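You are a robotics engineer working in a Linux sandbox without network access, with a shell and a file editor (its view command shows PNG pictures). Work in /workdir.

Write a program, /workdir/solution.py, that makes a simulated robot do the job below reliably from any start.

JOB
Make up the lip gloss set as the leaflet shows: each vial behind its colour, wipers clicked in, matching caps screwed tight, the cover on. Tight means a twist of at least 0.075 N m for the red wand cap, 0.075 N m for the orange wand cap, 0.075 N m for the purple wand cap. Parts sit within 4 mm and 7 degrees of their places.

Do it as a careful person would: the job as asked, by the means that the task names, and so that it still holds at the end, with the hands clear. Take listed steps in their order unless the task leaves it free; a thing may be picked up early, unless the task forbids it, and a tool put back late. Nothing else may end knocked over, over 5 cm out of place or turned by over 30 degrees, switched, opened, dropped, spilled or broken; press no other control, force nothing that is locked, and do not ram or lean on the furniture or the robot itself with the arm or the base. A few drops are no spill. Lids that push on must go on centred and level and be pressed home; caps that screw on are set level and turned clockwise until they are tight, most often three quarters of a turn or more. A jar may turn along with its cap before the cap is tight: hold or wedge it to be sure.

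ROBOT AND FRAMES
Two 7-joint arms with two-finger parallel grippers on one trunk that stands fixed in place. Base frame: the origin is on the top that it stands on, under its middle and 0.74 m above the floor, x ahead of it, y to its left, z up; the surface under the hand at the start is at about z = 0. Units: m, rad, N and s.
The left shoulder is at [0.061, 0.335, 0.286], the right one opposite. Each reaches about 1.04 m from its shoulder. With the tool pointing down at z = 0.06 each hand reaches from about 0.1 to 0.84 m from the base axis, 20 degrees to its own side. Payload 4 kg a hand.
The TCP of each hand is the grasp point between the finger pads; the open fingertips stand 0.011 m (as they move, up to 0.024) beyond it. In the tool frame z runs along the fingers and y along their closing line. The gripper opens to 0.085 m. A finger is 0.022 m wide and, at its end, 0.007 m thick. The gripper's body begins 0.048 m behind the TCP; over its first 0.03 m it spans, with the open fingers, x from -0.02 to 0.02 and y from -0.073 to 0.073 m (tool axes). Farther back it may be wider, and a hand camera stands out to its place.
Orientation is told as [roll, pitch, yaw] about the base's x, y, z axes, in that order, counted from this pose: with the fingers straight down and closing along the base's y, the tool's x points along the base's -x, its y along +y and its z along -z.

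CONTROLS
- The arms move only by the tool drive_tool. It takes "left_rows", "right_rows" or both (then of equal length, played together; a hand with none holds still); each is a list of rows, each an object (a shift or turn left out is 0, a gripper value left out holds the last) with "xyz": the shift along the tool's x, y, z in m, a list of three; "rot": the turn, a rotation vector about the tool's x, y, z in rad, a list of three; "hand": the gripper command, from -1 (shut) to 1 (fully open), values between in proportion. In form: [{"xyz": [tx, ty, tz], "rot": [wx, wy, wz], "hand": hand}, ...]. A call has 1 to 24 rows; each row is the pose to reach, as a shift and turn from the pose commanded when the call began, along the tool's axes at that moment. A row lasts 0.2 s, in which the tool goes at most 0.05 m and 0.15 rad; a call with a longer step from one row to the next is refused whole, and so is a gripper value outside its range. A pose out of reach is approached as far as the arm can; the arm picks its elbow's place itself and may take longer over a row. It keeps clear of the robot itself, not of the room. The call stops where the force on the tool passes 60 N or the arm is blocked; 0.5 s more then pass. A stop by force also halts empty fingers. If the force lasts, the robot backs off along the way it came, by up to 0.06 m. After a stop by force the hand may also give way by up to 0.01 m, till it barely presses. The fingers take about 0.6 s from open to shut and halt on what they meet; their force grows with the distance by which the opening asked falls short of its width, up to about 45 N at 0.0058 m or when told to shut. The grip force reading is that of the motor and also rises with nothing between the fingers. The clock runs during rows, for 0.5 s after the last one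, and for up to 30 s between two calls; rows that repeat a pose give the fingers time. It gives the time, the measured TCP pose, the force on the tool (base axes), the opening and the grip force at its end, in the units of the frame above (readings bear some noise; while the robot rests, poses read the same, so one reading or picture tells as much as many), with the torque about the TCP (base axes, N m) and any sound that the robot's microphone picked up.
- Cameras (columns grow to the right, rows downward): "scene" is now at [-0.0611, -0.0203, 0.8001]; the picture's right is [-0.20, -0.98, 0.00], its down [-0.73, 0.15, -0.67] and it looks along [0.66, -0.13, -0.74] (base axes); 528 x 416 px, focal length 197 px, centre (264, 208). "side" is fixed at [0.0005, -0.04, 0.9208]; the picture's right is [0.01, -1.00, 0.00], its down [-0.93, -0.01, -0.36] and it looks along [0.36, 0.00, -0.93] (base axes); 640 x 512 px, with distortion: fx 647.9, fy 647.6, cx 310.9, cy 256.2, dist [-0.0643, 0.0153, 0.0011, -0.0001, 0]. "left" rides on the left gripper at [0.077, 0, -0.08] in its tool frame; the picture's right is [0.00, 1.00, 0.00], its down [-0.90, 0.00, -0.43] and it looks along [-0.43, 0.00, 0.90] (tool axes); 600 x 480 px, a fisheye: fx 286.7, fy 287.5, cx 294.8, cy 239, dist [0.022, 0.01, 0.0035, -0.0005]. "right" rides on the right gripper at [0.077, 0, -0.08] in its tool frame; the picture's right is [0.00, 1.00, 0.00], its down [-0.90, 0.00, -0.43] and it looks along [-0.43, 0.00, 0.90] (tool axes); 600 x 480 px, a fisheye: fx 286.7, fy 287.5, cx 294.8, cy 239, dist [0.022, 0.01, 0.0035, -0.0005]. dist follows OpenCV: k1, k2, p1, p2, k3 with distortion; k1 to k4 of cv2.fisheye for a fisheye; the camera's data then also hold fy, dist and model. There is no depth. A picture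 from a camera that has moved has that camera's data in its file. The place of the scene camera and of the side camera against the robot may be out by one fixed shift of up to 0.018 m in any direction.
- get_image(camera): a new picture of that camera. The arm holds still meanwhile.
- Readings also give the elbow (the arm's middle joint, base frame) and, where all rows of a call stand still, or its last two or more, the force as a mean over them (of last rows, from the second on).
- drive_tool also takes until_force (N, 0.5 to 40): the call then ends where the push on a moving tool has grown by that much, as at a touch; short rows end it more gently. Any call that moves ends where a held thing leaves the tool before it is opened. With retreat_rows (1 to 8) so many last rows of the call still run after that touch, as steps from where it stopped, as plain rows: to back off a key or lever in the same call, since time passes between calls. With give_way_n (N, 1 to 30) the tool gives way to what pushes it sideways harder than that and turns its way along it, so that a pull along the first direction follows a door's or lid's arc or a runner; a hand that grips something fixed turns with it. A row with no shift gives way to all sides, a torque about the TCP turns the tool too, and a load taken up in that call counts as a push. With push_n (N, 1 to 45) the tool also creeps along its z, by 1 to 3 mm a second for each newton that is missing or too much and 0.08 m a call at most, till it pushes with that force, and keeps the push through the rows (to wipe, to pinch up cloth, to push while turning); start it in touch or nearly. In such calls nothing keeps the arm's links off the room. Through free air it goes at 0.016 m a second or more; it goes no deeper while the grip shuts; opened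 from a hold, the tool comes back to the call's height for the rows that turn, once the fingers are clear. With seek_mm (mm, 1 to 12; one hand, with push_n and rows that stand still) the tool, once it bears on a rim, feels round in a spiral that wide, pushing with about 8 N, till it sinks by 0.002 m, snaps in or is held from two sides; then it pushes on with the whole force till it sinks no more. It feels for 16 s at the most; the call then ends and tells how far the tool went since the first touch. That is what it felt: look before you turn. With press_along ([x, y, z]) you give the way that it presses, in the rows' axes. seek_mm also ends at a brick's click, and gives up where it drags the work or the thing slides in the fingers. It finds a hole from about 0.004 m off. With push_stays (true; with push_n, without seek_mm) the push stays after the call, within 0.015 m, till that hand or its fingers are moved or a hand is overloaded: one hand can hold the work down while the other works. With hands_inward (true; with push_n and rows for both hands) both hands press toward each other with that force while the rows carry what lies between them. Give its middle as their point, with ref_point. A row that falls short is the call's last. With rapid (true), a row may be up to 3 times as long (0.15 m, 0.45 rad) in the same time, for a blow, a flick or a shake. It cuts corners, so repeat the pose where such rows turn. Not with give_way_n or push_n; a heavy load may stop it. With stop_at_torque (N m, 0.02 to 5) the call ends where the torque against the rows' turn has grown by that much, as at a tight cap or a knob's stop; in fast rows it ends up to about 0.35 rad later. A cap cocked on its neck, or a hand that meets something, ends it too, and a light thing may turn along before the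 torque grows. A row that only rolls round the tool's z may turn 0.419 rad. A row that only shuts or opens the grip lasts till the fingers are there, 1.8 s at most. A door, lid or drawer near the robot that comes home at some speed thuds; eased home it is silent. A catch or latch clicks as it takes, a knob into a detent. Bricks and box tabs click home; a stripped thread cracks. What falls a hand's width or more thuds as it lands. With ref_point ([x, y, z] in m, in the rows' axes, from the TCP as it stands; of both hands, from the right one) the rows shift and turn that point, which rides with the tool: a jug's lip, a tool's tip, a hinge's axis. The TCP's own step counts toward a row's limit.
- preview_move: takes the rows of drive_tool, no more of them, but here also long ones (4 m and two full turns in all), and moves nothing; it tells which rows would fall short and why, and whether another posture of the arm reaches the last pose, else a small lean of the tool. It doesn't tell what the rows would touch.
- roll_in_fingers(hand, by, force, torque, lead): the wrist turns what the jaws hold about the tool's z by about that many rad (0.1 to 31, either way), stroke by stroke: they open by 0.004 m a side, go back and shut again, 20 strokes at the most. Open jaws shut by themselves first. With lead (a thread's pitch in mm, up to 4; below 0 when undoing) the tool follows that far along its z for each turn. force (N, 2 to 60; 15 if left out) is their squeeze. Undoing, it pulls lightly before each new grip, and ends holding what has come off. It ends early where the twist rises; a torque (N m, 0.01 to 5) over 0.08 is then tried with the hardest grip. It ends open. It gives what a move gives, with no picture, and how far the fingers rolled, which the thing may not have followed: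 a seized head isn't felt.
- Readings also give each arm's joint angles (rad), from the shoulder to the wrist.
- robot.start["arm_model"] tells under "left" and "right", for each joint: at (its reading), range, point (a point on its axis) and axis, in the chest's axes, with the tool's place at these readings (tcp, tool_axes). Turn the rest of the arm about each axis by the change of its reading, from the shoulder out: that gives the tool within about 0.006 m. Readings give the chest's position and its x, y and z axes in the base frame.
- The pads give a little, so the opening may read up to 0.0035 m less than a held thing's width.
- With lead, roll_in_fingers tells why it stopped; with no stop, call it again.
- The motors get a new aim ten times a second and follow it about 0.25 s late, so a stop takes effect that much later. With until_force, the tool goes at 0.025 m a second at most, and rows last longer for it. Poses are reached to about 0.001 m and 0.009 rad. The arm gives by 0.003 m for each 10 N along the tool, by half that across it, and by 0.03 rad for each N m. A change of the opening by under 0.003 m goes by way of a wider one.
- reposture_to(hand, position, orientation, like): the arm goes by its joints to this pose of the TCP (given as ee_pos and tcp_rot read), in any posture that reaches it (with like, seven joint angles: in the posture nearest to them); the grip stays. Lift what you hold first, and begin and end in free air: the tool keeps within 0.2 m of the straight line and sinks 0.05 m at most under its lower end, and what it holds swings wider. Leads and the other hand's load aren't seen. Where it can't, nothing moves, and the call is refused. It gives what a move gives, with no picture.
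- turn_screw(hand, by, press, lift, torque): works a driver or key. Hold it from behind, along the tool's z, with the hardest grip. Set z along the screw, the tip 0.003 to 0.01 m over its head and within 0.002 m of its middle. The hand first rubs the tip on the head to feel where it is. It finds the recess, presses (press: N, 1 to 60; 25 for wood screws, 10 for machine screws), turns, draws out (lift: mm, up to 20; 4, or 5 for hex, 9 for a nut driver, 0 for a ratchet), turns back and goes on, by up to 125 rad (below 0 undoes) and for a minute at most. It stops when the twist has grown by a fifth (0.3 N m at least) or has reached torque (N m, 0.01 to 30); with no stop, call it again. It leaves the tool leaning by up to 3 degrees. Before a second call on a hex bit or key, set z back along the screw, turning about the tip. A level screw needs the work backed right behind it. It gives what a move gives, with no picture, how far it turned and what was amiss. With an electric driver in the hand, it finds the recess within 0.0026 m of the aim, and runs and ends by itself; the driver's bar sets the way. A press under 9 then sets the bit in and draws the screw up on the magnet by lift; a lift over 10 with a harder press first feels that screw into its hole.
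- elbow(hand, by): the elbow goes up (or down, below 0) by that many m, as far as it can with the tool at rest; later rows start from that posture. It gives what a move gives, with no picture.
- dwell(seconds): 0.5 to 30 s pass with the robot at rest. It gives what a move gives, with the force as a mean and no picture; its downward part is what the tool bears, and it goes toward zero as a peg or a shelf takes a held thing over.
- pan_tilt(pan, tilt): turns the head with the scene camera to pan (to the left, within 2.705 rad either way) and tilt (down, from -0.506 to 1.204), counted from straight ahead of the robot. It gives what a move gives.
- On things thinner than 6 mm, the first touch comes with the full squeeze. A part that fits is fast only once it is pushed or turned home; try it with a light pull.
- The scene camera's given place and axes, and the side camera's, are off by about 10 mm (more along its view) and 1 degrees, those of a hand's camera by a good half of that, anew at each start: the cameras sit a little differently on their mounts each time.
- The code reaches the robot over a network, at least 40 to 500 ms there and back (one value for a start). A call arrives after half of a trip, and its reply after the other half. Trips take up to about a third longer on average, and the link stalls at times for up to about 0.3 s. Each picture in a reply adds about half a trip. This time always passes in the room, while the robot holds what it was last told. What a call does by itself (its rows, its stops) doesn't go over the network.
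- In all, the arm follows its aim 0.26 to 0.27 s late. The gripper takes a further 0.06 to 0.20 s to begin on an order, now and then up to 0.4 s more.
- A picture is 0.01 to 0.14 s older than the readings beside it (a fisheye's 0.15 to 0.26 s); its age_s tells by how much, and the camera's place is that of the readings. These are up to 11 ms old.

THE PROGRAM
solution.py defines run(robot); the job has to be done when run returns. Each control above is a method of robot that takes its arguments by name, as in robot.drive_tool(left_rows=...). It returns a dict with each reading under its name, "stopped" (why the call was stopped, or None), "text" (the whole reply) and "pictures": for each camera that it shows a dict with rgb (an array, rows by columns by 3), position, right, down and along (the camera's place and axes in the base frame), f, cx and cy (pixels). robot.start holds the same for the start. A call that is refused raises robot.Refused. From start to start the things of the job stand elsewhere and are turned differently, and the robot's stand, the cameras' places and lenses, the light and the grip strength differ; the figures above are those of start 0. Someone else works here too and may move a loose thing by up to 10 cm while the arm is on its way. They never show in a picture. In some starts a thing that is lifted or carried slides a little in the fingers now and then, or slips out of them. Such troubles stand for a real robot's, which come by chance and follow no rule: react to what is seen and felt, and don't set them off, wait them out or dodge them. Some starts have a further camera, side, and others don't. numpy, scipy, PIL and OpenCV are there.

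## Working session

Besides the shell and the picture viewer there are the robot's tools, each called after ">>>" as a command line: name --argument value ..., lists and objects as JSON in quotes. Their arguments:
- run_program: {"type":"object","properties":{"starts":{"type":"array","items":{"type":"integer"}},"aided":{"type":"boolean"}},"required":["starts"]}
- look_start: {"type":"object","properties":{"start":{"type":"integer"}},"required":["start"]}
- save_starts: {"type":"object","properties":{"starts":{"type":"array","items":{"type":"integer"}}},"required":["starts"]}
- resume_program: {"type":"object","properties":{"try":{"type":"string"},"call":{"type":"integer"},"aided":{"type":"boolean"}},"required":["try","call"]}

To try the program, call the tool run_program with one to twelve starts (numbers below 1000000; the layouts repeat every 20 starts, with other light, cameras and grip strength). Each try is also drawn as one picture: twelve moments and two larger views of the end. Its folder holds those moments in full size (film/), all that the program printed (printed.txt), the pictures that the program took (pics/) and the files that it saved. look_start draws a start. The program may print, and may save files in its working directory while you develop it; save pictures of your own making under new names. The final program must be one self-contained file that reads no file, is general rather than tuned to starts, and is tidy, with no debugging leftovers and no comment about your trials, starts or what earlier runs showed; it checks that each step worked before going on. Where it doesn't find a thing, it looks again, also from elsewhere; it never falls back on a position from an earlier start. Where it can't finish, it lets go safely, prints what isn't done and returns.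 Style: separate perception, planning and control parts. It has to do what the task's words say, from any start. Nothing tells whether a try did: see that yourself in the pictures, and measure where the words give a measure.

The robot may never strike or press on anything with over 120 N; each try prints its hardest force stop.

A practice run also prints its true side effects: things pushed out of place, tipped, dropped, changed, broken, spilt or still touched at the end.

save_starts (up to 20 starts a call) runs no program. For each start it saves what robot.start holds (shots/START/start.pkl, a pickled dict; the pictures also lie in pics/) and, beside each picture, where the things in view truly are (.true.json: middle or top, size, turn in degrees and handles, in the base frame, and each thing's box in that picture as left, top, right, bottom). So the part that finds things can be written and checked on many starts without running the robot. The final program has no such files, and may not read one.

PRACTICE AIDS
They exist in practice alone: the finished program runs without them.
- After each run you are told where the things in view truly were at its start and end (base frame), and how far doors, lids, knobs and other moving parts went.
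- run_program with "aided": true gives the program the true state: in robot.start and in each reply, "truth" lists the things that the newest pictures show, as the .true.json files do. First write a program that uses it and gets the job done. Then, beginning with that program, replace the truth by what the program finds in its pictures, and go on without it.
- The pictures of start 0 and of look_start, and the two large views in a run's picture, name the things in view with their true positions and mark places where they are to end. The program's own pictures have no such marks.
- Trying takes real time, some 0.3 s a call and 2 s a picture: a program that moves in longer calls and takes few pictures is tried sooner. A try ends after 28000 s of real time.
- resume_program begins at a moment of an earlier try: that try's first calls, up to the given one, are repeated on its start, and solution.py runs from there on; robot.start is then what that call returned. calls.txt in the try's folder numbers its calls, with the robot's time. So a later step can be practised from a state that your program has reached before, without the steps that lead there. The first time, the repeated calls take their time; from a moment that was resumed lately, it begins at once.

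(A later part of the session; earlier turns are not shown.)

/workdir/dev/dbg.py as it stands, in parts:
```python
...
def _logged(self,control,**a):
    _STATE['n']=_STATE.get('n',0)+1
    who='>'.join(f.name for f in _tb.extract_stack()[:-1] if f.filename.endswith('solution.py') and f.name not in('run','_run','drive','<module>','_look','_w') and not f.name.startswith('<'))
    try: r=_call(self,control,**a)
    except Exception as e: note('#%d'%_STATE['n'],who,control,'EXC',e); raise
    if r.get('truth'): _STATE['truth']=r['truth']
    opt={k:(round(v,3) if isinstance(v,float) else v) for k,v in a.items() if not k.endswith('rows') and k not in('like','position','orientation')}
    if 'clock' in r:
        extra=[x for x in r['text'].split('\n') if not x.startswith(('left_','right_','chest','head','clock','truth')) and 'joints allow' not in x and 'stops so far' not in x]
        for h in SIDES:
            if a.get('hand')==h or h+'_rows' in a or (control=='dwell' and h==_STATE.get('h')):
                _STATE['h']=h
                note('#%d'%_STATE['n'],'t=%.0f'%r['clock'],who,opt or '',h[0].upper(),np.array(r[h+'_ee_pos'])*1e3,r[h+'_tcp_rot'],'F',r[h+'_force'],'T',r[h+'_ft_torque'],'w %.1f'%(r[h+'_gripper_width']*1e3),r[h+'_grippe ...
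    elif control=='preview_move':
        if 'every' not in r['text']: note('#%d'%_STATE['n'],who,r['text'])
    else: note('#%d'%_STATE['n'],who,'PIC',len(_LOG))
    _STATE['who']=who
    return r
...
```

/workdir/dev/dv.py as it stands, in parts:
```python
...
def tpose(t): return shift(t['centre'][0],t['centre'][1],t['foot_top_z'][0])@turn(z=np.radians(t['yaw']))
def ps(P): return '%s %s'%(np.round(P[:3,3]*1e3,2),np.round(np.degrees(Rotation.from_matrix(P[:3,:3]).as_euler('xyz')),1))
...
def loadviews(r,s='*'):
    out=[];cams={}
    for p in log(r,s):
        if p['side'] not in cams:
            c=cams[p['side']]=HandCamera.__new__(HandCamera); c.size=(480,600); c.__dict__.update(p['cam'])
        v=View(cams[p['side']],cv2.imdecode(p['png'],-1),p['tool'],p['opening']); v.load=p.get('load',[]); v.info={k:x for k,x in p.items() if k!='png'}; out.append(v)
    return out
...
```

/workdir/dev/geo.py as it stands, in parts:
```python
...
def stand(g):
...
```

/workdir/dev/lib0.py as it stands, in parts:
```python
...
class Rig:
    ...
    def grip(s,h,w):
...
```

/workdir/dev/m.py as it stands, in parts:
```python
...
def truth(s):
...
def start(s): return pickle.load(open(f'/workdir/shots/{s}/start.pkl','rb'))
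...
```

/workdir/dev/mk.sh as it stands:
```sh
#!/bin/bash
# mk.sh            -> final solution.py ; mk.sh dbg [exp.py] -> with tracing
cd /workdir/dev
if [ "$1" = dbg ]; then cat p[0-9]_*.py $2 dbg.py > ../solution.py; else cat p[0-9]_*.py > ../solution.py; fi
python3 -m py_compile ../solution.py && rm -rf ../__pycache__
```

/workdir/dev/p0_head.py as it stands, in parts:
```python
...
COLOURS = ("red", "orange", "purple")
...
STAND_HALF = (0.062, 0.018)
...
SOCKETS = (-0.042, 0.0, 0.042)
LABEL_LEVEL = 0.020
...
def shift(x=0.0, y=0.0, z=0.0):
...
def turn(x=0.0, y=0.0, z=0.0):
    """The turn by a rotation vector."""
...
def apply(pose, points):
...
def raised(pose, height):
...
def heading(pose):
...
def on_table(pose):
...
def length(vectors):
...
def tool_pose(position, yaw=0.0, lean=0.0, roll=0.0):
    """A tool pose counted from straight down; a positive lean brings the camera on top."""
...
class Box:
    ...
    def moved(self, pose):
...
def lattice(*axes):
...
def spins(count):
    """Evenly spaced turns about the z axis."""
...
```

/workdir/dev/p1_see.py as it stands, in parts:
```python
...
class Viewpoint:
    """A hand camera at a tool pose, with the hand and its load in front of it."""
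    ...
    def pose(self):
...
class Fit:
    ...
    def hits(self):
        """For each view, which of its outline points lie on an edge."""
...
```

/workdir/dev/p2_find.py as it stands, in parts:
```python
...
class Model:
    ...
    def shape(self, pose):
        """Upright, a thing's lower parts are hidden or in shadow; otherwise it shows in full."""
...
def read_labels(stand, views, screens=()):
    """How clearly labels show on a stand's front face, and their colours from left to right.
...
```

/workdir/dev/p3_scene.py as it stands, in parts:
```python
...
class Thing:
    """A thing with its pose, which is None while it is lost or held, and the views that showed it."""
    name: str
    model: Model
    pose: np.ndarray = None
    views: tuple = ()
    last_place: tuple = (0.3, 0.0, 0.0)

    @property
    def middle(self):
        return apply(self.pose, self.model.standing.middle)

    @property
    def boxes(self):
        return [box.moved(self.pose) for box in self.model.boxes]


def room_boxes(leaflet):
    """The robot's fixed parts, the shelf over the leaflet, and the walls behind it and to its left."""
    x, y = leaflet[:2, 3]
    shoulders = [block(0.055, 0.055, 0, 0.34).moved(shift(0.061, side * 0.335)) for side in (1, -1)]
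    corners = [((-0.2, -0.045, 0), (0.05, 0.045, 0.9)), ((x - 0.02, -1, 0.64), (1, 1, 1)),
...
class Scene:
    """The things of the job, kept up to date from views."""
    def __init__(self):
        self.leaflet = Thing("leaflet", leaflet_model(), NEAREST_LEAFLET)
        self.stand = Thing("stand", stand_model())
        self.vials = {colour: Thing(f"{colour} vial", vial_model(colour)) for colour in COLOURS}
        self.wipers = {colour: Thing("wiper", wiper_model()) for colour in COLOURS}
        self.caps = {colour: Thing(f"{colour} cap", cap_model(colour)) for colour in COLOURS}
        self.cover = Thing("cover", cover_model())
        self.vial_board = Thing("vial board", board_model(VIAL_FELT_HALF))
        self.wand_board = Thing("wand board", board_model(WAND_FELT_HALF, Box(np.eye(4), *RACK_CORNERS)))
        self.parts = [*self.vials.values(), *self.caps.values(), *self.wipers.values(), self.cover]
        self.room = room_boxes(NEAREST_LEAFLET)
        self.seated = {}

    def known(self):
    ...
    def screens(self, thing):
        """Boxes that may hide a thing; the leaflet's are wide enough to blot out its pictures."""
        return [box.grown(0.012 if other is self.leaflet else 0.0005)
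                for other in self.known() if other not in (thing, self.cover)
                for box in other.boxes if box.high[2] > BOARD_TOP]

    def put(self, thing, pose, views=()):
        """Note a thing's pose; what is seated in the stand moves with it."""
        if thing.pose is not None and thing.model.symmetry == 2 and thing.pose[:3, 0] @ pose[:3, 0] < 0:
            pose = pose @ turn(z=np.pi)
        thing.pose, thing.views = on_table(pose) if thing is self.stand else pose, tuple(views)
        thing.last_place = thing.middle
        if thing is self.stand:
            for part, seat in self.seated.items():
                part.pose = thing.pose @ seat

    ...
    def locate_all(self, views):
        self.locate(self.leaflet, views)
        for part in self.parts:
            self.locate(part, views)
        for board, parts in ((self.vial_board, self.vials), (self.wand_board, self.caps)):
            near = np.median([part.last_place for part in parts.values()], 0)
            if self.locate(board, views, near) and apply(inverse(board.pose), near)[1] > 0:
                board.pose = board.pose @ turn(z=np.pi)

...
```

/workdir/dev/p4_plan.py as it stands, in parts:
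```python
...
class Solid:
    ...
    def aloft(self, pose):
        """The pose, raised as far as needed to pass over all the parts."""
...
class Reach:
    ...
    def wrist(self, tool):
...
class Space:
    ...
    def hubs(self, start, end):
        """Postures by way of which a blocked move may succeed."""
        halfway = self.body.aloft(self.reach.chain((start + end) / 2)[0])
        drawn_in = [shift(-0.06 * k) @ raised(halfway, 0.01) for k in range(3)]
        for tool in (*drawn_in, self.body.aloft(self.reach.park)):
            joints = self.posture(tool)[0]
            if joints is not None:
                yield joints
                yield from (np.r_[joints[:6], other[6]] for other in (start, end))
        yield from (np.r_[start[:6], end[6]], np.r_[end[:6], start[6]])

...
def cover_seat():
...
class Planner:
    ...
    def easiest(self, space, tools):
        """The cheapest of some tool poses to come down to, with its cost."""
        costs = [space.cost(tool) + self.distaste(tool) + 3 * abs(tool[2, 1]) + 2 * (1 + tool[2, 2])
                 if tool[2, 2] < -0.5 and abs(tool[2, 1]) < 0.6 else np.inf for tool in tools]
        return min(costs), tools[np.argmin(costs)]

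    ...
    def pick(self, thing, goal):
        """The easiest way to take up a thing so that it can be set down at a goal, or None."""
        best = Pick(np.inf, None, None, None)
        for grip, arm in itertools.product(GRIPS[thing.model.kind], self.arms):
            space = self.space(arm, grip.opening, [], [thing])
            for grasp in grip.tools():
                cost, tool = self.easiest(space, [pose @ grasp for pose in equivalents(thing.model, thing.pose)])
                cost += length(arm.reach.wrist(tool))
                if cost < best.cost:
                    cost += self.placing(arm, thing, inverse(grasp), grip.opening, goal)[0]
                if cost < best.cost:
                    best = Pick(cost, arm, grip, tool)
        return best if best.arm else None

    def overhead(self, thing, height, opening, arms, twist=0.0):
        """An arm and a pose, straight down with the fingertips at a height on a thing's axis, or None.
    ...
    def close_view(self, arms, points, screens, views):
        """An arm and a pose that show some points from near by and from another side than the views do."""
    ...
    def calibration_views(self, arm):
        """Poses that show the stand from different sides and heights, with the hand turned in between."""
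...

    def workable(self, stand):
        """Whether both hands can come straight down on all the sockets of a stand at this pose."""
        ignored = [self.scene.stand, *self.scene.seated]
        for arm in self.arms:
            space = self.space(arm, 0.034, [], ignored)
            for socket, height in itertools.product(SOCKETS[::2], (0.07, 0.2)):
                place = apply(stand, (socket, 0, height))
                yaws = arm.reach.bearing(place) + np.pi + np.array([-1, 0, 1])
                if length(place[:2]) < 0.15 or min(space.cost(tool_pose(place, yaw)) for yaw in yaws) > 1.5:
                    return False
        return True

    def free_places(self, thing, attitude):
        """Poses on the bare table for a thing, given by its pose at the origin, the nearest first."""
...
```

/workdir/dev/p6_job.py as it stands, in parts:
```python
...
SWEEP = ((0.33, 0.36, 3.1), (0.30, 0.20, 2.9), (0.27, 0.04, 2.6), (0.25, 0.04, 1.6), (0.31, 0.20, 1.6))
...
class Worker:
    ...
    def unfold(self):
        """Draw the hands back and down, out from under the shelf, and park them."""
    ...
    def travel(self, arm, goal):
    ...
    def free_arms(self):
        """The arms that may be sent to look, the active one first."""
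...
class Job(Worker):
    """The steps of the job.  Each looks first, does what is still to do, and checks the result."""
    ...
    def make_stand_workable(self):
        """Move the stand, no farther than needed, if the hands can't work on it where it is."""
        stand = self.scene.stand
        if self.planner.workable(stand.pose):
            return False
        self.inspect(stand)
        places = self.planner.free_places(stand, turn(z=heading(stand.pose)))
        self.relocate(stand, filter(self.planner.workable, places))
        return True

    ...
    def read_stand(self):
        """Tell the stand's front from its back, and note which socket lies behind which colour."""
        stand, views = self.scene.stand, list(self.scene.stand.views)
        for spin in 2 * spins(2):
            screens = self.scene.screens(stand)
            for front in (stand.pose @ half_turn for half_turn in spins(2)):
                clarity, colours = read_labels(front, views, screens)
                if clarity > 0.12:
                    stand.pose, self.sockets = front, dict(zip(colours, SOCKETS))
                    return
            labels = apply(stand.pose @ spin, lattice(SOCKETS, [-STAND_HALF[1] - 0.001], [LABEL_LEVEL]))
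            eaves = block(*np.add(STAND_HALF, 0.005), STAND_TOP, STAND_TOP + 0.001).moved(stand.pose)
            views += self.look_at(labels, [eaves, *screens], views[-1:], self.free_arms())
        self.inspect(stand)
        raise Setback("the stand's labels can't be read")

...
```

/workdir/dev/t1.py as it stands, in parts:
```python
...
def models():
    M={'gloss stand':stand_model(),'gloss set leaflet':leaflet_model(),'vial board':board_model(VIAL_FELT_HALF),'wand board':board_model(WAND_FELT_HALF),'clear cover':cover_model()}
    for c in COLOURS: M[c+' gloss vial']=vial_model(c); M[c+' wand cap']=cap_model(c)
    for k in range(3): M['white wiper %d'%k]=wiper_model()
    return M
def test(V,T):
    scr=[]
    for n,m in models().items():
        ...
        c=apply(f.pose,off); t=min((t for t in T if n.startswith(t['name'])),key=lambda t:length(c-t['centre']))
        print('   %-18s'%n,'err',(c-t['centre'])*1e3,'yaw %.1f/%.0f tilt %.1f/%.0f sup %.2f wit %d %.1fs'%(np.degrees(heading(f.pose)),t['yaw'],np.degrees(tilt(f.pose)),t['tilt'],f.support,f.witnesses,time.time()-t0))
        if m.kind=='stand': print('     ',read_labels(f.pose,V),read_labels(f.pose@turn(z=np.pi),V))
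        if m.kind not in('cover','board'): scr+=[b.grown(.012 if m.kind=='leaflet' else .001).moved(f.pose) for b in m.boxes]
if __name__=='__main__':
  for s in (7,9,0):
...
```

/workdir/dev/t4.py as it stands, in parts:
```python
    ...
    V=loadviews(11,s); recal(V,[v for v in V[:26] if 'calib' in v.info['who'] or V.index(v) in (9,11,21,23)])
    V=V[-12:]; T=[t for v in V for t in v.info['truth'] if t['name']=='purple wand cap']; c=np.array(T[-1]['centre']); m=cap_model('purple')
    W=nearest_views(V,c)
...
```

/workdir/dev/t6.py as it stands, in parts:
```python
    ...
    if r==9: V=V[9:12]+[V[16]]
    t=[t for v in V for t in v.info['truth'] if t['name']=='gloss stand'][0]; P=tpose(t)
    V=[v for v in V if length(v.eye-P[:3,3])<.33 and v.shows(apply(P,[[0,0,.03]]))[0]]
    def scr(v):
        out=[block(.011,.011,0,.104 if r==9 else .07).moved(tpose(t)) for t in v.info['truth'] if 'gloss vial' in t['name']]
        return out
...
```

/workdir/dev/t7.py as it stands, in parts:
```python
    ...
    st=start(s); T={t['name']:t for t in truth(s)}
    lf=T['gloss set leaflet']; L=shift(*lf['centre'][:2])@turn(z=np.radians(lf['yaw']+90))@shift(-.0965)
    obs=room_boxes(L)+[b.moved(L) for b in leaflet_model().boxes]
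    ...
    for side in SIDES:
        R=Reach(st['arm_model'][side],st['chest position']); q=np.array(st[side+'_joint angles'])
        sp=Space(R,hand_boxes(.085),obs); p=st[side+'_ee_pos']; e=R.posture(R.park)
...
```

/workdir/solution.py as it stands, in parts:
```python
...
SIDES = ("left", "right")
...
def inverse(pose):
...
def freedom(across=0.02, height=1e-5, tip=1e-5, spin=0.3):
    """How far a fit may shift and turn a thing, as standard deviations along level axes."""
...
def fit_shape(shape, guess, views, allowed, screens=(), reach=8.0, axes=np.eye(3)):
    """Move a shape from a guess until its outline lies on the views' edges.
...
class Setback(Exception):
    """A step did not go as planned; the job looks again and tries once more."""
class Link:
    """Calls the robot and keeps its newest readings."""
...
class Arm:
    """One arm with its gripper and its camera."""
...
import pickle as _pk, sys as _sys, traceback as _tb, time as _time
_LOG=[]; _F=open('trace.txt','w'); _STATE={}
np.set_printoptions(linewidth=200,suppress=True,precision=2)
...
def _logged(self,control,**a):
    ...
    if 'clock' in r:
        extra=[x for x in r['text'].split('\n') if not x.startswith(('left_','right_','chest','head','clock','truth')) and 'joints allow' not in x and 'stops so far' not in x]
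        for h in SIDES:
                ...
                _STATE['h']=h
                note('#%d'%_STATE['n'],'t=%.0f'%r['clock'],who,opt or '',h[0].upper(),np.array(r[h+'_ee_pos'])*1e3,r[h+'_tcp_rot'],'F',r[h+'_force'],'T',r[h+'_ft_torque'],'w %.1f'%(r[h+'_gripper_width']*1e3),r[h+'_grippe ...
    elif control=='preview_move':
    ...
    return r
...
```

```bash
cd /workdir/dev && python3 - <<'E'
p=open('p3_scene.py').read()
p=p.replace('''    last_place: tuple = (0.3, 0.0, 0.0)
''','''    last_place: tuple = (0.3, 0.0, 0.0)
    last_axis: tuple = (1.0, 0.0, 0.0)
''')
p=p.replace('''        return [box.moved(self.pose) for box in self.model.boxes]
''','''        return [box.moved(self.pose) for box in self.model.boxes]

    def turn_round(self):
        """Swap the front and the back, which its outline does not tell apart."""
        self.pose = self.pose @ turn(z=np.pi)
        self.last_axis = self.pose[:3, 0]
''')
p=p.replace('if thing.pose is not None and thing.model.symmetry == 2 and thing.pose[:3, 0] @ pose[:3, 0] < 0:','if thing.model.symmetry == 2 and thing.last_axis @ pose[:3, 0] < 0:')
p=p.replace('''        thing.last_place = thing.middle
''','''        thing.last_place, thing.last_axis = thing.middle, pose[:3, 0]
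''')
p=p.replace('board.pose = board.pose @ turn(z=np.pi)','board.turn_round()')
open('p3_scene.py','w').write(p)
p=open('p6_job.py').read()
a=p.index('        for spin in 2 * spins(2):'); b=p.index('            eaves =')
p=p[:a]+'''        screens = self.scene.screens(stand)
        for spin in 2 * spins(2):
            for _ in range(2):
                clarity, colours = read_labels(stand.pose, views, screens)
                if clarity > 0.12:
                    self.sockets = dict(zip(colours, SOCKETS))
                    return
                stand.turn_round()
            labels = apply(stand.pose @ spin, lattice(SOCKETS, [-STAND_HALF[1] - 0.001], [LABEL_LEVEL]))
'''+p[b:]
open('p6_job.py','w').write(p)
E
cat > t8.py <<'E'
# offline planner test on the true scenes
from dv import *
class Rob:
    class Refused(Exception): pass
    def __init__(s,st): s.start=st; s.r=dict(st); s.t=0; s.n=0
    def rep(s): return {**{k:v for k,v in s.r.items() if k!='pictures'},'stopped':None,'text':''}
    def reposture_to(s,hand,position,orientation,like):
        s.t+=abs(np.array(like)-s.r[hand+'_joint angles']).max()/.35+1.5; s.n+=1
        s.r.update({hand+'_ee_pos':position,hand+'_tcp_rot':orientation,hand+'_joint angles':like}); return s.rep()
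def setup(s):
    rob=Rob(start(s)); J=Job(rob); J.unfold(); return rob,J
def fill(J,s):
    sc=J.scene; TT=truth(s); T={t['name']:t for t in TT}
    lf=T['gloss set leaflet']; L=shift(*lf['centre'][:2])@turn(z=np.radians(lf['yaw']+90))@shift(-.0965)
    sc.leaflet.pose=L; sc.room=room_boxes(L); sc.stand.pose=tpose(T['gloss stand'])
    for c in COLOURS:
        if c+' gloss vial' in T: sc.put(sc.vials[c],tpose(T[c+' gloss vial']))
        if c+' wand cap' in T: sc.put(sc.caps[c],raised(tpose(T[c+' wand cap']),.05))
    for c,t in zip(COLOURS,[t for t in TT if 'wiper' in t['name']]): sc.put(sc.wipers[c],tpose(t))
    sc.cover.pose=tpose(T['clear cover']); sc.vial_board.pose=on_table(tpose(T['vial board'])); sc.wand_board.pose=on_table(tpose(T['wand board']))
if __name__=='__main__':
  for s in map(int,sys.argv[1:]):
    rob,J=setup(s); P=J.planner; sc=J.scene; t0=time.time(); out=[]
    try:
        for a in J.arms:
            side=np.sign(a.reach.shoulder[1])
            for x,y,yaw in SWEEP: J.travel(a,tool_pose((x,side*y,.18),side*yaw))
        out.append('sweep %d moves %.0fs'%(rob.n,rob.t)); fill(J,s)
        for a in J.arms[::-1]:
            for t in P.calibration_views(a): J.travel(a,t)
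        out.append('cal %d %.0fs cpu %.0f'%(rob.n,rob.t,time.time()-t0))
        if not P.workable(sc.stand.pose):
            t0=time.time()
            for k,pl in enumerate(itertools.islice(filter(P.workable,P.free_places(sc.stand,turn(z=heading(sc.stand.pose)))),12)):
                pk=P.pick(sc.stand,pl)
                if pk: break
            out.append('\n   RELOC %d %s -> %s %s cpu %.0f\n'%(k,ps(sc.stand.pose),ps(pl),pk and (pk.arm.side,pk.grip,round(pk.cost,1)),time.time()-t0)); sc.stand.pose=pl
        t0=time.time()
        for th,seat in [(d[c],f(x)) for d,f in((sc.vials,vial_seat),(sc.wipers,wiper_seat),(sc.caps,cap_seat)) for c,x in zip(COLOURS,SOCKETS)]+[(sc.cover,cover_seat())]:
            if th.pose is not None:
                vs=[]
                for k in range(2):
                    a,t=P.close_view(J.free_arms()[:1 if k else 2],apply(th.pose,th.model.landmarks),sc.screens(th),vs); J.travel(a,t); vs.append(Viewpoint(a.camera,t,a.opening))
                pk=P.pick(th,raised(sc.stand.pose@seat.pose,seat.rest))
                out.append(th.model.kind[:2]+':'+a.side[0]+'%.0f'%(100*max(length(v.eye-th.middle) for v in vs))+(pk.arm.side[0].upper()+'%d/%.1f'%(pk.grip.lean,pk.cost) if pk else 'NONE'))
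                if pk: J.travel(pk.arm,pk.tool)
            th.pose=sc.stand.pose@seat.pose; sc.seat(th)
            if th.model.kind=='cap' and not P.overhead(th,.092,.032,J.arms[1:],1.): out.append('NOSCREW')
        out.append('cpu %.0f'%(time.time()-t0))
    except Setback as e: out.append('SETBACK %s'%e)
    print(s,*out,flush=True)
E
export OMP_NUM_THREADS=1; (python3 t8.py 0 1 2 3 4 5 6 7 8 9 > /tmp/a.txt 2>&1 &  python3 t8.py 10 11 12 13 14 15 16 17 18 19 > /tmp/b.txt 2>&1; wait); cat /tmp/a.txt /tmp/b.txt
```

```text
0 sweep 15 moves 66s cal 26 121s cpu 1 vi:l20L0/0.6 vi:l21L0/0.5 vi:l20L0/0.5 wi:l21L0/0.6 wi:l22L0/0.6 wi:l22L0/0.6 ca:r16R20/1.0 ca:r15R0/0.7 ca:r16R0/0.7 co:r12R0/0.6 cpu 4
1 sweep 15 moves 67s cal 26 120s cpu 1 vi:l19L0/0.6 vi:l20L0/0.5 vi:l20L0/0.5 wi:l21L20/1.8 wi:l21L20/1.7 wi:l22L20/1.7 ca:r16R0/0.6 ca:r15R0/0.7 ca:r16R0/0.7 co:r13R0/0.6 cpu 5
2 sweep 15 moves 66s cal 26 123s cpu 1 
   RELOC 0 [209. 256.   0.] [  0.   0. -68.] -> [240. 120.   0.] [  0.   0. -98.] ('left', Grip(width=0.036, height=0.019, lean=25, shy=0, yaw=0.0, play=0.014, squeeze=0.007), np.float64(0.8)) cpu 1
 vi:l19L20/0.8 vi:l19L0/0.6 vi:l20L0/0.5 wi:l21L0/0.9 wi:l22L0/0.7 wi:l22L0/0.7 ca:r16R20/1.1 ca:r16R0/0.6 ca:r16R20/1.0 co:r12R0/0.5 cpu 6
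3 sweep 15 moves 67s cal 26 132s cpu 1 
   RELOC 0 [166. 360.   0.] [  0.   0. -73.] -> [320. 220.   0.] [  0.   0. -73.] ('left', Grip(width=0.061, height=0.027, lean=35, shy=0.0, yaw=90, play=0.011, squeeze=0.007), np.float64(2.0)) cpu 1
 vi:l20L20/0.7 vi:l20L0/0.5 vi:l20L0/0.5 wi:l21L0/1.1 wi:l21L0/1.2 wi:l22L0/1.5 ca:r16L0/0.9 ca:l17L0/0.7 ca:l16L0/0.8 co:l13L0/0.7 cpu 6
4 sweep 15 moves 66s SETBACK the left arm has no clear way
5 sweep 15 moves 67s cal 26 120s cpu 1 
   RELOC 0 [296. 172.   0.] [  0.   0. 150.] -> [300. 160.   0.] [  0.   0. 150.] ('left', Grip(width=0.036, height=0.015, lean=0, shy=0, yaw=0.0, play=0.014, squeeze=0.007), np.float64(0.3)) cpu 0
 vi:l20L0/0.5 vi:l20L0/0.4 vi:l20L20/0.9 wi:l22L20/1.7 wi:l21L20/1.7 wi:l20L0/1.3 ca:r15R0/0.8 ca:r15L0/0.7 ca:l15R0/0.9 co:r13R0/0.8 cpu 6
6 sweep 15 moves 61s cal 26 116s cpu 1 vi:l19L20/0.7 vi:l19L0/0.5 vi:l20L20/0.7 wi:l21R0/1.7 wi:r22R0/1.3 wi:r21R0/0.8 ca:r16R20/0.9 ca:r18R20/0.9 ca:r18R20/0.9 co:r13R0/0.4 cpu 6
7 sweep 15 moves 67s cal 26 121s cpu 1 vi:l20L20/0.7 vi:l21L0/0.4 vi:l20L0/0.5 wi:l21L0/1.1 wi:l21L20/1.7 wi:l22L20/1.7 ca:r16R20/1.0 ca:r15R0/0.7 ca:r16R0/0.7 co:r13R0/0.6 cpu 6
8 sweep 15 moves 65s cal 26 120s cpu 1 vi:l20L0/0.6 vi:l21L0/0.5 vi:l20L20/0.8 wi:l23L20/1.6 wi:l22R0/1.6 wi:r23R0/1.4 ca:r16R20/0.9 ca:r16R20/1.0 ca:r17R20/1.0 co:r13R0/0.6 cpu 6
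9 sweep 15 moves 66s cal 26 121s cpu 1 vi:l20L0/0.5 vi:l20L0/0.5 vi:l20L0/0.6 wi:l21L0/1.2 wi:l23L20/1.7 wi:l21L20/1.7 ca:r16R20/1.0 ca:r15R0/0.7 ca:r16R0/0.6 co:r12R0/0.6 cpu 6
10 sweep 15 moves 62s cal 26 115s cpu 1 vi:l20L0/0.5 vi:l21L0/0.5 vi:l20L20/0.7 wi:l23L20/1.7 wi:l22R0/1.4 wi:r22R0/1.0 ca:r16R20/1.0 ca:r16R20/1.0 ca:r18R20/0.9 co:r13R0/0.5 cpu 6
11 sweep 15 moves 66s cal 26 119s cpu 1 vi:l20L0/0.6 vi:l20L0/0.4 vi:l20L0/0.4 wi:l23L20/1.8 wi:l21L20/1.7 wi:l21R0/1.5 ca:r16R20/0.9 ca:r16L0/0.8 ca:l15R20/1.0 co:r13R0/0.6 cpu 6
12 sweep 15 moves 66s cal 26 121s cpu 1 vi:l19L35/1.3 vi:l20L20/0.6 vi:l20L20/0.6 wi:l24L20/1.6 wi:l22L20/1.7 wi:l24R0/1.6 ca:r16R20/1.0 ca:r16L0/0.7 ca:l15L0/0.8 co:l12R0/0.5 cpu 6
13 sweep 15 moves 62s cal 26 116s cpu 1 vi:l20L0/0.5 vi:l20L0/0.4 vi:l20L0/0.4 wi:l21L20/1.7 wi:l21L0/1.4 wi:l22L0/1.0 ca:r16R20/1.0 ca:r16R20/1.0 ca:r17R20/1.0 co:r14R0/0.6 cpu 6
14 sweep 15 moves 66s cal 27 121s cpu 1 vi:l21L35/2.3 vi:l21L20/1.5 vi:l19L20/1.2 wi:l25L35/3.0 wi:l24R20/2.5 wi:r24R20/2.3 ca:r15R20/1.0 ca:r15R0/0.6 ca:r16L0/0.8 co:l13R0/0.4 cpu 8
15 sweep 15 moves 66s cal 26 119s cpu 1 vi:l20L0/0.5 vi:l21L0/0.4 vi:l20L20/0.7 wi:l23L20/1.7 wi:l22L20/1.7 wi:l21R0/1.5 ca:r17R20/1.0 ca:r16R0/0.7 ca:r16R20/1.0 co:r12R0/0.6 cpu 6
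16 sweep 15 moves 66s cal 26 120s cpu 1 vi:l20L0/0.8 vi:l20L20/0.7 vi:l20L0/0.6 wi:l25L20/1.7 wi:l24L20/1.7 wi:l24R0/1.4 ca:r17R20/0.9 ca:r17L0/0.9 ca:l15R20/0.9 co:r14R0/0.6 cpu 5
17 sweep 15 moves 66s cal 27 122s cpu 0 vi:l21L20/0.7 vi:l22L35/1.9 vi:l20L20/0.9 wi:l21L20/1.6 wi:l22L20/2.7 wi:l22R20/2.2 ca:l15R20/1.0 ca:r16L0/0.7 ca:l16L0/1.2 co:l13R0/0.5 cpu 6
18 sweep 15 moves 66s cal 26 120s cpu 1 vi:l20L0/0.7 vi:l20L0/0.5 vi:l20L0/0.5 wi:l23L20/1.7 wi:l21L20/1.7 wi:l22R0/1.4 ca:r17R20/1.1 ca:r16R0/0.9 ca:r17R20/0.9 co:r13R0/0.5 cpu 6
19 sweep 15 moves 66s cal 26 120s cpu 1 vi:l20L20/0.7 vi:l19L0/0.6 vi:l20L20/0.7 wi:l24L20/1.7 wi:l22R0/1.4 wi:r22R0/1.1 ca:r16R20/1.0 ca:r17R0/0.6 ca:r18R20/1.0 co:r13R0/0.5 cpu 4
```

```bash
cd /workdir/dev && python3 - <<'E'
p=open('p4_plan.py').read()
p=p.replace('''        drawn_in = [shift(-0.06 * k) @ raised(halfway, 0.01) for k in range(3)]
        for tool in (*drawn_in, self.body.aloft(self.reach.park)):''','''        detours = [shift(x, 0, 0.01) @ halfway for x in (0, -0.06, 0.06, -0.12, 0.12)]
        for tool in (*detours, self.body.aloft(self.reach.park)):''')
p=p.replace("3 * abs(tool[2, 1]) + 2 * (1 + tool[2, 2])","3 * abs(tool[2, 1]) + 4 * (1 + tool[2, 2])")
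p=p.replace("cost += length(arm.reach.wrist(tool))","cost += 2.5 * length(arm.reach.wrist(tool))")
p=p.replace('''    def workable(self, stand):
        """Whether both hands can come straight down on all the sockets of a stand at this pose."""''','''    def workable(self, stand, most_cost=1.0):
        """Whether both hands can come straight down over all the sockets of a stand at this pose."""''')
p=p.replace("(0.07, 0.2)):","(0.11, 0.2)):").replace("for yaw in yaws) > 1.5:","for yaw in yaws) > most_cost:")
open('p4_plan.py','w').write(p)
p=open('p6_job.py').read()
p=p.replace("if self.planner.workable(stand.pose):","if self.planner.workable(stand.pose, most_cost=3.0):")
open('p6_job.py','w').write(p)
E
export OMP_NUM_THREADS=1; (python3 t8.py 0 1 2 3 4 5 6 7 8 9 > /tmp/a.txt 2>&1 &  python3 t8.py 10 11 12 13 14 15 16 17 18 19 > /tmp/b.txt 2>&1; wait); cat /tmp/a.txt /tmp/b.txt | sed -E 's/sweep.*cpu [0-9]+ (vi|$)/\1/; s#/[0-9.]+##g'
cat > dbg.py <<'E'

# ---- development only ----
import pickle as _pk, sys as _sys, traceback as _tb, time as _time
_LOG=[]; _F=open('trace.txt','w'); _STATE={'T':{}}
np.set_printoptions(linewidth=200,suppress=True,precision=2)
def note(*a): print(*a,file=_F); _F.flush()
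def ps(P): return '%s %s'%(np.round(P[:3,3]*1e3,1),np.round(np.degrees(Rotation.from_matrix(P[:3,:3]).as_euler('xyz')),1))
_call=Link.call
def _logged(self,control,**a):
    _STATE['n']=_STATE.get('n',0)+1
    who='>'.join(f.name for f in _tb.extract_stack()[:-1] if f.filename.endswith('solution.py') and f.name not in('run','drive','attempt','travel','install') and not f.name.startswith(('<','_')))
    try: r=_call(self,control,**a)
    except Exception as e: note('#%d'%_STATE['n'],who,control,'EXC',e); raise
    if r.get('truth'): _STATE['truth']=r['truth']
    opt={k:(round(v,3) if isinstance(v,float) else v) for k,v in a.items() if not k.endswith('rows') and k not in('like','position','orientation','hand','seconds')}
    if 'clock' in r:
        extra=[x for x in r['text'].split('\n') if not x.startswith(('left_','right_','chest','head','clock','truth')) and 'joints allow' not in x and 'stops so far' not in x]
        for h in SIDES:
            if a.get('hand')==h or h+'_rows' in a or (control=='dwell' and h==_STATE.get('h')):
                _STATE['h']=h
                note('#%d'%_STATE['n'],'t=%.0f'%r['clock'],who,opt or '',h[0].upper(),np.array(r[h+'_ee_pos'])*1e3,r[h+'_tcp_rot'],'F',r[h+'_force'],'T',r[h+'_ft_torque'],'w %.1f'%(r[h+'_gripper_width']*1e3),r[h+'_gripper_force'],'q',np.round(r[h+'_joint angles'],1),'|',' / '.join(extra))
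    else: note('#%d'%_STATE['n'],who,'PIC',len(_LOG))
    _STATE['who']=who
    return r
Link.call=_logged
_look0=Arm.look
def _look(self,*a,**k):
    v=_look0(self,*a,**k); v.index=len(_LOG); J=_STATE.get('job')
    _LOG.append(dict(side=self.side,png=cv2.imencode('.png',np.clip(v.rgb/v.camera.gain+.5,0,255).astype(np.uint8))[1],tool=v.tool,opening=v.opening,cam=v.camera.__dict__,truth=_STATE.get('truth'),who=_STATE['who'],call=_STATE['n'],
        load=[(b.pose,b.low,b.high) for b in v.load],held=self.load and (self.load.thing.name,self.load.pose),scene=J and [(t.name,t.pose) for t in J.scene.known()]))
    return v
Arm.look=_look
_NAMES={'stand':'gloss stand','leaflet':'gloss set leaflet','cover':'clear cover','wiper':'white wiper'}
_OFF={'vial':(0,0,.035),'cap':(0,0,-.0097),'wiper':(0,0,.0075),'cover':(0,0,.049),'stand':(0,0,.015),'leaflet':(.0965,0,.133),'board':(0,0,0)}
def _err(thing,pose):
    n=_NAMES.get(thing.name,thing.name.replace(' cap',' wand cap') if 'cap' in thing.name else thing.name.replace(' vial',' gloss vial'))
    L=[t for t in _STATE.get('truth') or [] if t['name']==n]; c=apply(pose,_OFF[thing.model.kind])
    if not L: return ''
    t=min(L,key=lambda t:length(c-t['centre'])); return 'ERR %s yaw %s tilt %s'%(np.round((c-t['centre'])*1e3,1),t['yaw'],t['tilt'])
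_search=search
def search(*a,**k):
    t=_time.process_time(); f=_search(*a,**k); _STATE['fit']='sup %.2f'%f.support if f else 'none'; _STATE['fit']+=' %.1fs'%(_time.process_time()-t); return f
_locate=Scene.locate
def _loc(self,thing,views,*a,**k):
    r=_locate(self,thing,views,*a,**k); note('  LOC',thing.name,[v.index for v in views][:6],r,_STATE['fit'],*((ps(thing.pose),_err(thing,thing.pose)) if r else ())); return r
Scene.locate=_loc
_confirm=Scene.confirm
def _conf(self,thing,view):
    f=fit_shape(thing.model.shape(thing.pose),thing.pose,[view],freedom(0.0003,0.0003,spin=0.003),self.screens(thing),2)
    r=_confirm(self,thing,view); note('  CONF',thing.name,r,'sup %.2f/%d'%(f.support,len(f.hits[0])),ps(thing.pose),_err(thing,thing.pose)); return r
Scene.confirm=_conf
_rh=refine_held
def refine_held(model,guess,view):
    f=_rh(model,guess,view); th=[a.load.thing for a in _STATE['job'].arms if a.load][0]
    note('  HELD',th.name,'sup %.2f/%d'%(f.support,len(f.hits[0])),'moved',ps(inverse(guess)@f.pose),_err(th,f.pose)); return f
refine_held=refine_held
_sb=Setback.__init__
def _sbi(self,*a): note('  SETBACK',*a); _sb(self,*a)
Setback.__init__=_sbi
_ji=Job.__init__
def _jinit(self,robot): _ji(self,robot); _STATE['job']=self
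Job.__init__=_jinit
_run=run
def run(robot):
    _STATE['truth']=robot.start.get('truth'); t=_time.time()
    try: _run(robot)
    except BaseException: note(_tb.format_exc()); raise
    finally: _pk.dump(_LOG,open('log.pkl','wb')); note('END real %.0f cpu %.0f'%(_time.time()-t,_time.process_time()))
E
sed -i "s/v.load=p.get('load',\[\]);/v.load=[Box(*b) for b in p.get('load',[])];/" dv.py; ./mk.sh dbg
```

```text
0 vi:l20L0 vi:l21L0 vi:l20L0 wi:l21L0 wi:l22L0 wi:l22L0 ca:r16R0 ca:r15R0 ca:r16R0 co:r12R0 cpu 4
1 vi:l19L0 vi:l20L0 vi:l20L0 wi:l21L20 wi:l21L20 wi:l22L20 ca:r16R0 ca:r15R0 ca:r16R0 co:r13R0 cpu 4
2 
   RELOC 0 [209. 256.   0.] [  0.   0. -68.] -> [240. 160.   0.] [  0.   0. -98.] ('left', Grip(width=0.036, height=0.019, lean=25, shy=0, yaw=0.0, play=0.014, squeeze=0.007), np.float64(1.6)) cpu 0
 vi:l19L20 vi:l19L20 vi:l20L0 wi:l21L0 wi:l22L0 wi:l22L0 ca:r16R20 ca:r16R0 ca:r16R0 co:r14R0 cpu 4
3 
   RELOC 0 [166. 360.   0.] [  0.   0. -73.] -> [280. 200.   0.] [  0.   0. -73.] ('left', Grip(width=0.061, height=0.027, lean=35, shy=0.0, yaw=90, play=0.011, squeeze=0.007), np.float64(2.3)) cpu 0
 vi:l20L20 vi:l20L20 vi:l20L0 wi:l21L0 wi:l21L0 wi:l22L0 ca:r16R0 ca:r16L0 ca:l16R0 co:r13R0 cpu 4
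4 sweep 15 moves 66s SETBACK the left arm has no clear way
5 vi:l20L0 vi:l20L0 vi:l20L20 wi:l22L20 wi:l21L20 wi:l20L0 ca:r15R0 ca:r15L0 ca:l15R0 co:r13R0 cpu 4
6 vi:l19L0 vi:l20L0 vi:l20L0 wi:l23L20 wi:l22R0 wi:r21R0 ca:r16R20 ca:r18R20 ca:r18R20 co:r13R0 cpu 4
7 vi:l20L0 vi:l20L0 vi:l20L0 wi:l21L0 wi:l21L20 wi:l22L20 ca:r16R0 ca:r15R0 ca:r16R0 co:r13R0 cpu 4
8 vi:l20L0 vi:l21L0 vi:l20L0 wi:l23L20 wi:l22L20 wi:l20R0 ca:r16R20 ca:r16R20 ca:r17R20 co:r13R0 cpu 4
9 vi:l20L0 vi:l20L0 vi:l20L0 wi:l21L0 wi:l23L20 wi:l21L20 ca:r16R20 ca:r15R0 ca:r16R0 co:r12R0 cpu 4
10 vi:l20L0 vi:l21L0 vi:l20L0 wi:l23L20 wi:l22R0 wi:r22R0 ca:r16R20 ca:r16R20 ca:r18R20 co:r13R0 cpu 5
11 vi:l20L0 vi:l20L0 vi:l20L0 wi:l23L20 wi:l21L20 wi:l21L20 ca:r16R20 ca:r16L0 ca:l15R20 co:r13R0 cpu 5
12 vi:l19L20 vi:l20L20 vi:l20L20 wi:l24L20 wi:l22L20 wi:l24L20 ca:r16R20 ca:r16R0 ca:r18L0 co:l12R0 cpu 5
13 vi:l20L0 vi:l20L0 vi:l20L0 wi:l21L20 wi:l21L0 wi:l22L0 ca:r16R0 ca:r17R20 ca:r17R20 co:r14R0 cpu 4
14 vi:l21L35 vi:l21L20 vi:l19L20 wi:l25L35 wi:l24R20 wi:r24R20 ca:r15R20 ca:r15R0 ca:r16R0 co:r12R0 cpu 5
15 vi:l20L0 vi:l21L0 vi:l20L0 wi:l24L20 wi:l22L20 wi:l21R0 ca:r17R20 ca:r16R0 ca:r16R20 co:r12R0 cpu 4
16 vi:l20L0 vi:l20L0 vi:l20L0 wi:l25L20 wi:l24L20 wi:l24R0 ca:r17R20 ca:r17R20 ca:r18R20 co:r14R0 cpu 4
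17 vi:l21L20 vi:l22L35 vi:l20L20 wi:l21L20 wi:l22L20 wi:l22R20 ca:l15R20 ca:r16R0 ca:r18R20 co:r14R0 cpu 5
18 vi:l20L0 vi:l20L0 vi:l20L0 wi:l23L20 wi:l21L20 wi:l22R0 ca:r17R20 ca:r16R0 ca:r17R20 co:r13R0 cpu 4
19 vi:l20L0 vi:l20L0 vi:l20L20 wi:l24L20 wi:l22R0 wi:r22R0 ca:r16R20 ca:r17R0 ca:r18R20 co:r13R0 cpu 4
```

>>> run_program --starts '[0,5,13]' --aided true

```text
start 0: the program ran to its end; ended at 1335 s after 577 calls; force stops 0; side effects: none; picture: runs/013_start0/film.png
truly, at the start (base frame, m): gloss stand middle [0.431, 0.026, 0.015], turned 143.0 degrees; red gloss vial middle [0.429, 0.255, 0.044], turned -86.0 degrees; orange gloss vial middle [0.433, 0.2, 0.044], turned -86.0 degrees; purple gloss vial middle [0.425, 0.31, 0.044], turned -86.0 degrees; clear cover middle [0.409, -0.249, 0.058], turned -116.0 degrees; white wiper middle [0.344, 0.305, 0.017], turned 153.0 degrees; red wand cap middle [0.3, -0.257, 0.055], turned -116.0 degrees; white wiper middle [0.348, 0.245, 0.017], turned -131.0 degrees; orange wand cap middle [0.338, -0.135, 0.054], turned -26.0 degrees; white wiper middle [0.356, 0.206, 0.017], turned -143.0 degrees; purple wand cap middle [0.324, -0.207, 0.055], turned -116.0 degrees; gloss set leaflet middle [0.618, 0.02, 0.133], turned -90.0 degrees; wand board middle [0.364, -0.227, 0.032], turned -116.0 degrees; vial board middle [0.394, 0.252, 0.009], turned -86.0 degrees
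truly, at the end (base frame, m): gloss stand middle [0.431, 0.026, 0.015], turned 143.0 degrees; red gloss vial middle [0.464, 0.001, 0.048], turned -39.0 degrees; orange gloss vial middle [0.431, 0.026, 0.048], turned -129.0 degrees; purple gloss vial middle [0.397, 0.051, 0.048], turned -129.0 degrees; clear cover middle [0.431, 0.025, 0.061], turned 143.0 degrees; white wiper middle [0.397, 0.051, 0.078], turned 125.0 degrees; red wand cap middle [0.464, 0.001, 0.063], turned -178.0 degrees; white wiper middle [0.431, 0.026, 0.078], turned -144.0 degrees; orange wand cap middle [0.431, 0.026, 0.063], turned -87.0 degrees; white wiper middle [0.464, 0.001, 0.078], turned -145.0 degrees; purple wand cap middle [0.397, 0.051, 0.063], turned -178.0 degrees; vial board middle [0.394, 0.251, 0.009], turned -86.0 degrees; wand board middle [0.364, -0.227, 0.032], turned -116.0 degrees
Trying again: the red vial does not go in
The set is made up.

start 5: the program crashed; ended at 1007 s after 356 calls; force stops 0; side effects: none; picture: runs/013_start5/film.png
truly, at the start (base frame, m): gloss stand middle [0.296, 0.172, 0.015], turned 150.0 degrees; red gloss vial middle [0.381, 0.376, 0.044], turned -75.0 degrees; orange gloss vial middle [0.394, 0.323, 0.044], turned -75.0 degrees; purple gloss vial middle [0.367, 0.43, 0.044], turned -75.0 degrees; clear cover middle [0.449, -0.144, 0.058], turned -100.0 degrees; white wiper middle [0.283, 0.401, 0.017], turned 32.0 degrees; red wand cap middle [0.346, -0.182, 0.055], turned -100.0 degrees; white wiper middle [0.31, 0.358, 0.017], turned -75.0 degrees; orange wand cap middle [0.364, -0.074, 0.055], turned -100.0 degrees; white wiper middle [0.324, 0.305, 0.017], turned -75.0 degrees; purple wand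 cap middle [0.355, -0.128, 0.055], turned -100.0 degrees; gloss set leaflet middle [0.618, 0.12, 0.133], turned -90.0 degrees; wand board middle [0.399, -0.135, 0.032], turned -100.0 degrees; vial board middle [0.347, 0.368, 0.009], turned -75.0 degrees
truly, at the end (base frame, m): gloss stand middle [0.296, 0.173, 0.015], turned 148.0 degrees; red gloss vial middle [0.332, 0.151, 0.048], turned -33.0 degrees; orange gloss vial middle [0.296, 0.173, 0.048], turned -124.0 degrees; purple gloss vial middle [0.26, 0.195, 0.048], turned -121.0 degrees; clear cover middle [0.449, -0.144, 0.058], turned -100.0 degrees; white wiper middle [0.26, 0.195, 0.078], turned -30.0 degrees; red wand cap middle [0.332, 0.151, 0.063], turned -13.0 degrees; white wiper middle [0.296, 0.173, 0.078], turned -103.0 degrees; orange wand cap middle [0.296, 0.173, 0.063], turned -70.0 degrees; white wiper middle [0.332, 0.151, 0.078], turned -106.0 degrees; purple wand cap middle [0.355, -0.128, 0.055], turned -100.0 degrees; vial board middle [0.347, 0.368, 0.009], turned -75.0 degrees; gloss set leaflet middle [0.618, 0.12, 0.133], turned -90.0 degrees; wand board middle [0.399, -0.135, 0.032], turned -100.0 degrees
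Trying again: the wiper is not in its place
Trying again: the left arm has no clear way
Trying again: the left arm has no clear way
Trying again: the left arm has no clear way
Trying again: the left arm has no clear way
Trying again: the left arm has no clear way
Stopped, as the left arm has no clear way.  Still to do: screw the orange cap tight; screw the purple cap tight; put the cover on.
Trying again: the left arm has no clear way
Trying again: the left arm has no clear way
Trying again: the left arm has no clear way
Trying again: the left arm has no clear way
Trying again: the left arm has no clear way
Traceback (most recent call last):
  File "solution.py", line 1985, in run
    try: _run(robot)
         ~~~~^^^^^^^
  File "solution.py", line 1919, in run
    job.attempt(job.withdraw)
    ~~~~~~~~~~~^^^^^^^^^^^^^^
  File "solution.py", line 1793, in attempt
    return step()
  File "solution.py", line 1905, in withdraw
    self.move(self.active, self.active.reach.park)
    ~~~~~~~~~^^^^^^^^^^^^^^^^^^^^^^^^^^^^^^^^^^^^^
  File "solution.py", line 1600, in move
    raise Setback(f"the {arm.side} arm has no clear way")
<run_path>.Setback: the left arm has no clear way

start 13: the program ran to its end; ended at 1690 s after 779 calls; force stops 0; side effects: none; picture: runs/013_start13/film.png
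truly, at the start (base frame, m): gloss stand middle [0.292, 0.043, 0.015], turned -46.0 degrees; red gloss vial middle [0.389, 0.291, 0.044], turned -92.0 degrees; orange gloss vial middle [0.387, 0.236, 0.044], turned -92.0 degrees; purple gloss vial middle [0.402, 0.364, 0.044], turned 97.0 degrees; clear cover middle [0.372, -0.252, 0.058], turned -69.0 degrees; white wiper middle [0.309, 0.36, 0.017], turned -109.0 degrees; red wand cap middle [0.304, -0.338, 0.055], turned -69.0 degrees; white wiper middle [0.316, 0.294, 0.017], turned -92.0 degrees; orange wand cap middle [0.264, -0.235, 0.055], turned -69.0 degrees; white wiper middle [0.314, 0.239, 0.017], turned -92.0 degrees; purple wand cap middle [0.284, -0.286, 0.055], turned -69.0 degrees; wand board middle [0.326, -0.27, 0.032], turned -69.0 degrees; gloss set leaflet middle [0.568, 0.02, 0.133], turned -90.0 degrees; vial board middle [0.354, 0.292, 0.009], turned -92.0 degrees
truly, at the end (base frame, m): gloss stand middle [0.292, 0.043, 0.015], turned -47.0 degrees; red gloss vial middle [0.264, 0.074, 0.048], turned -49.0 degrees; orange gloss vial middle [0.293, 0.043, 0.048], turned -139.0 degrees; purple gloss vial middle [0.321, 0.013, 0.048], turned 41.0 degrees; clear cover middle [0.293, 0.043, 0.061], turned 133.0 degrees; white wiper middle [0.321, 0.013, 0.078], turned -177.0 degrees; red wand cap middle [0.264, 0.074, 0.063], turned 79.0 degrees; white wiper middle [0.293, 0.043, 0.078], turned -159.0 degrees; orange wand cap middle [0.293, 0.043, 0.063], turned 19.0 degrees; white wiper middle [0.264, 0.074, 0.078], turned -132.0 degrees; purple wand cap middle [0.321, 0.013, 0.063], turned 49.0 degrees; wand board middle [0.326, -0.27, 0.032], turned -69.0 degrees; vial board middle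 [0.353, 0.299, 0.009], turned -93.0 degrees
Trying again: the purple cap is not screwed down tight
The set is made up.
```

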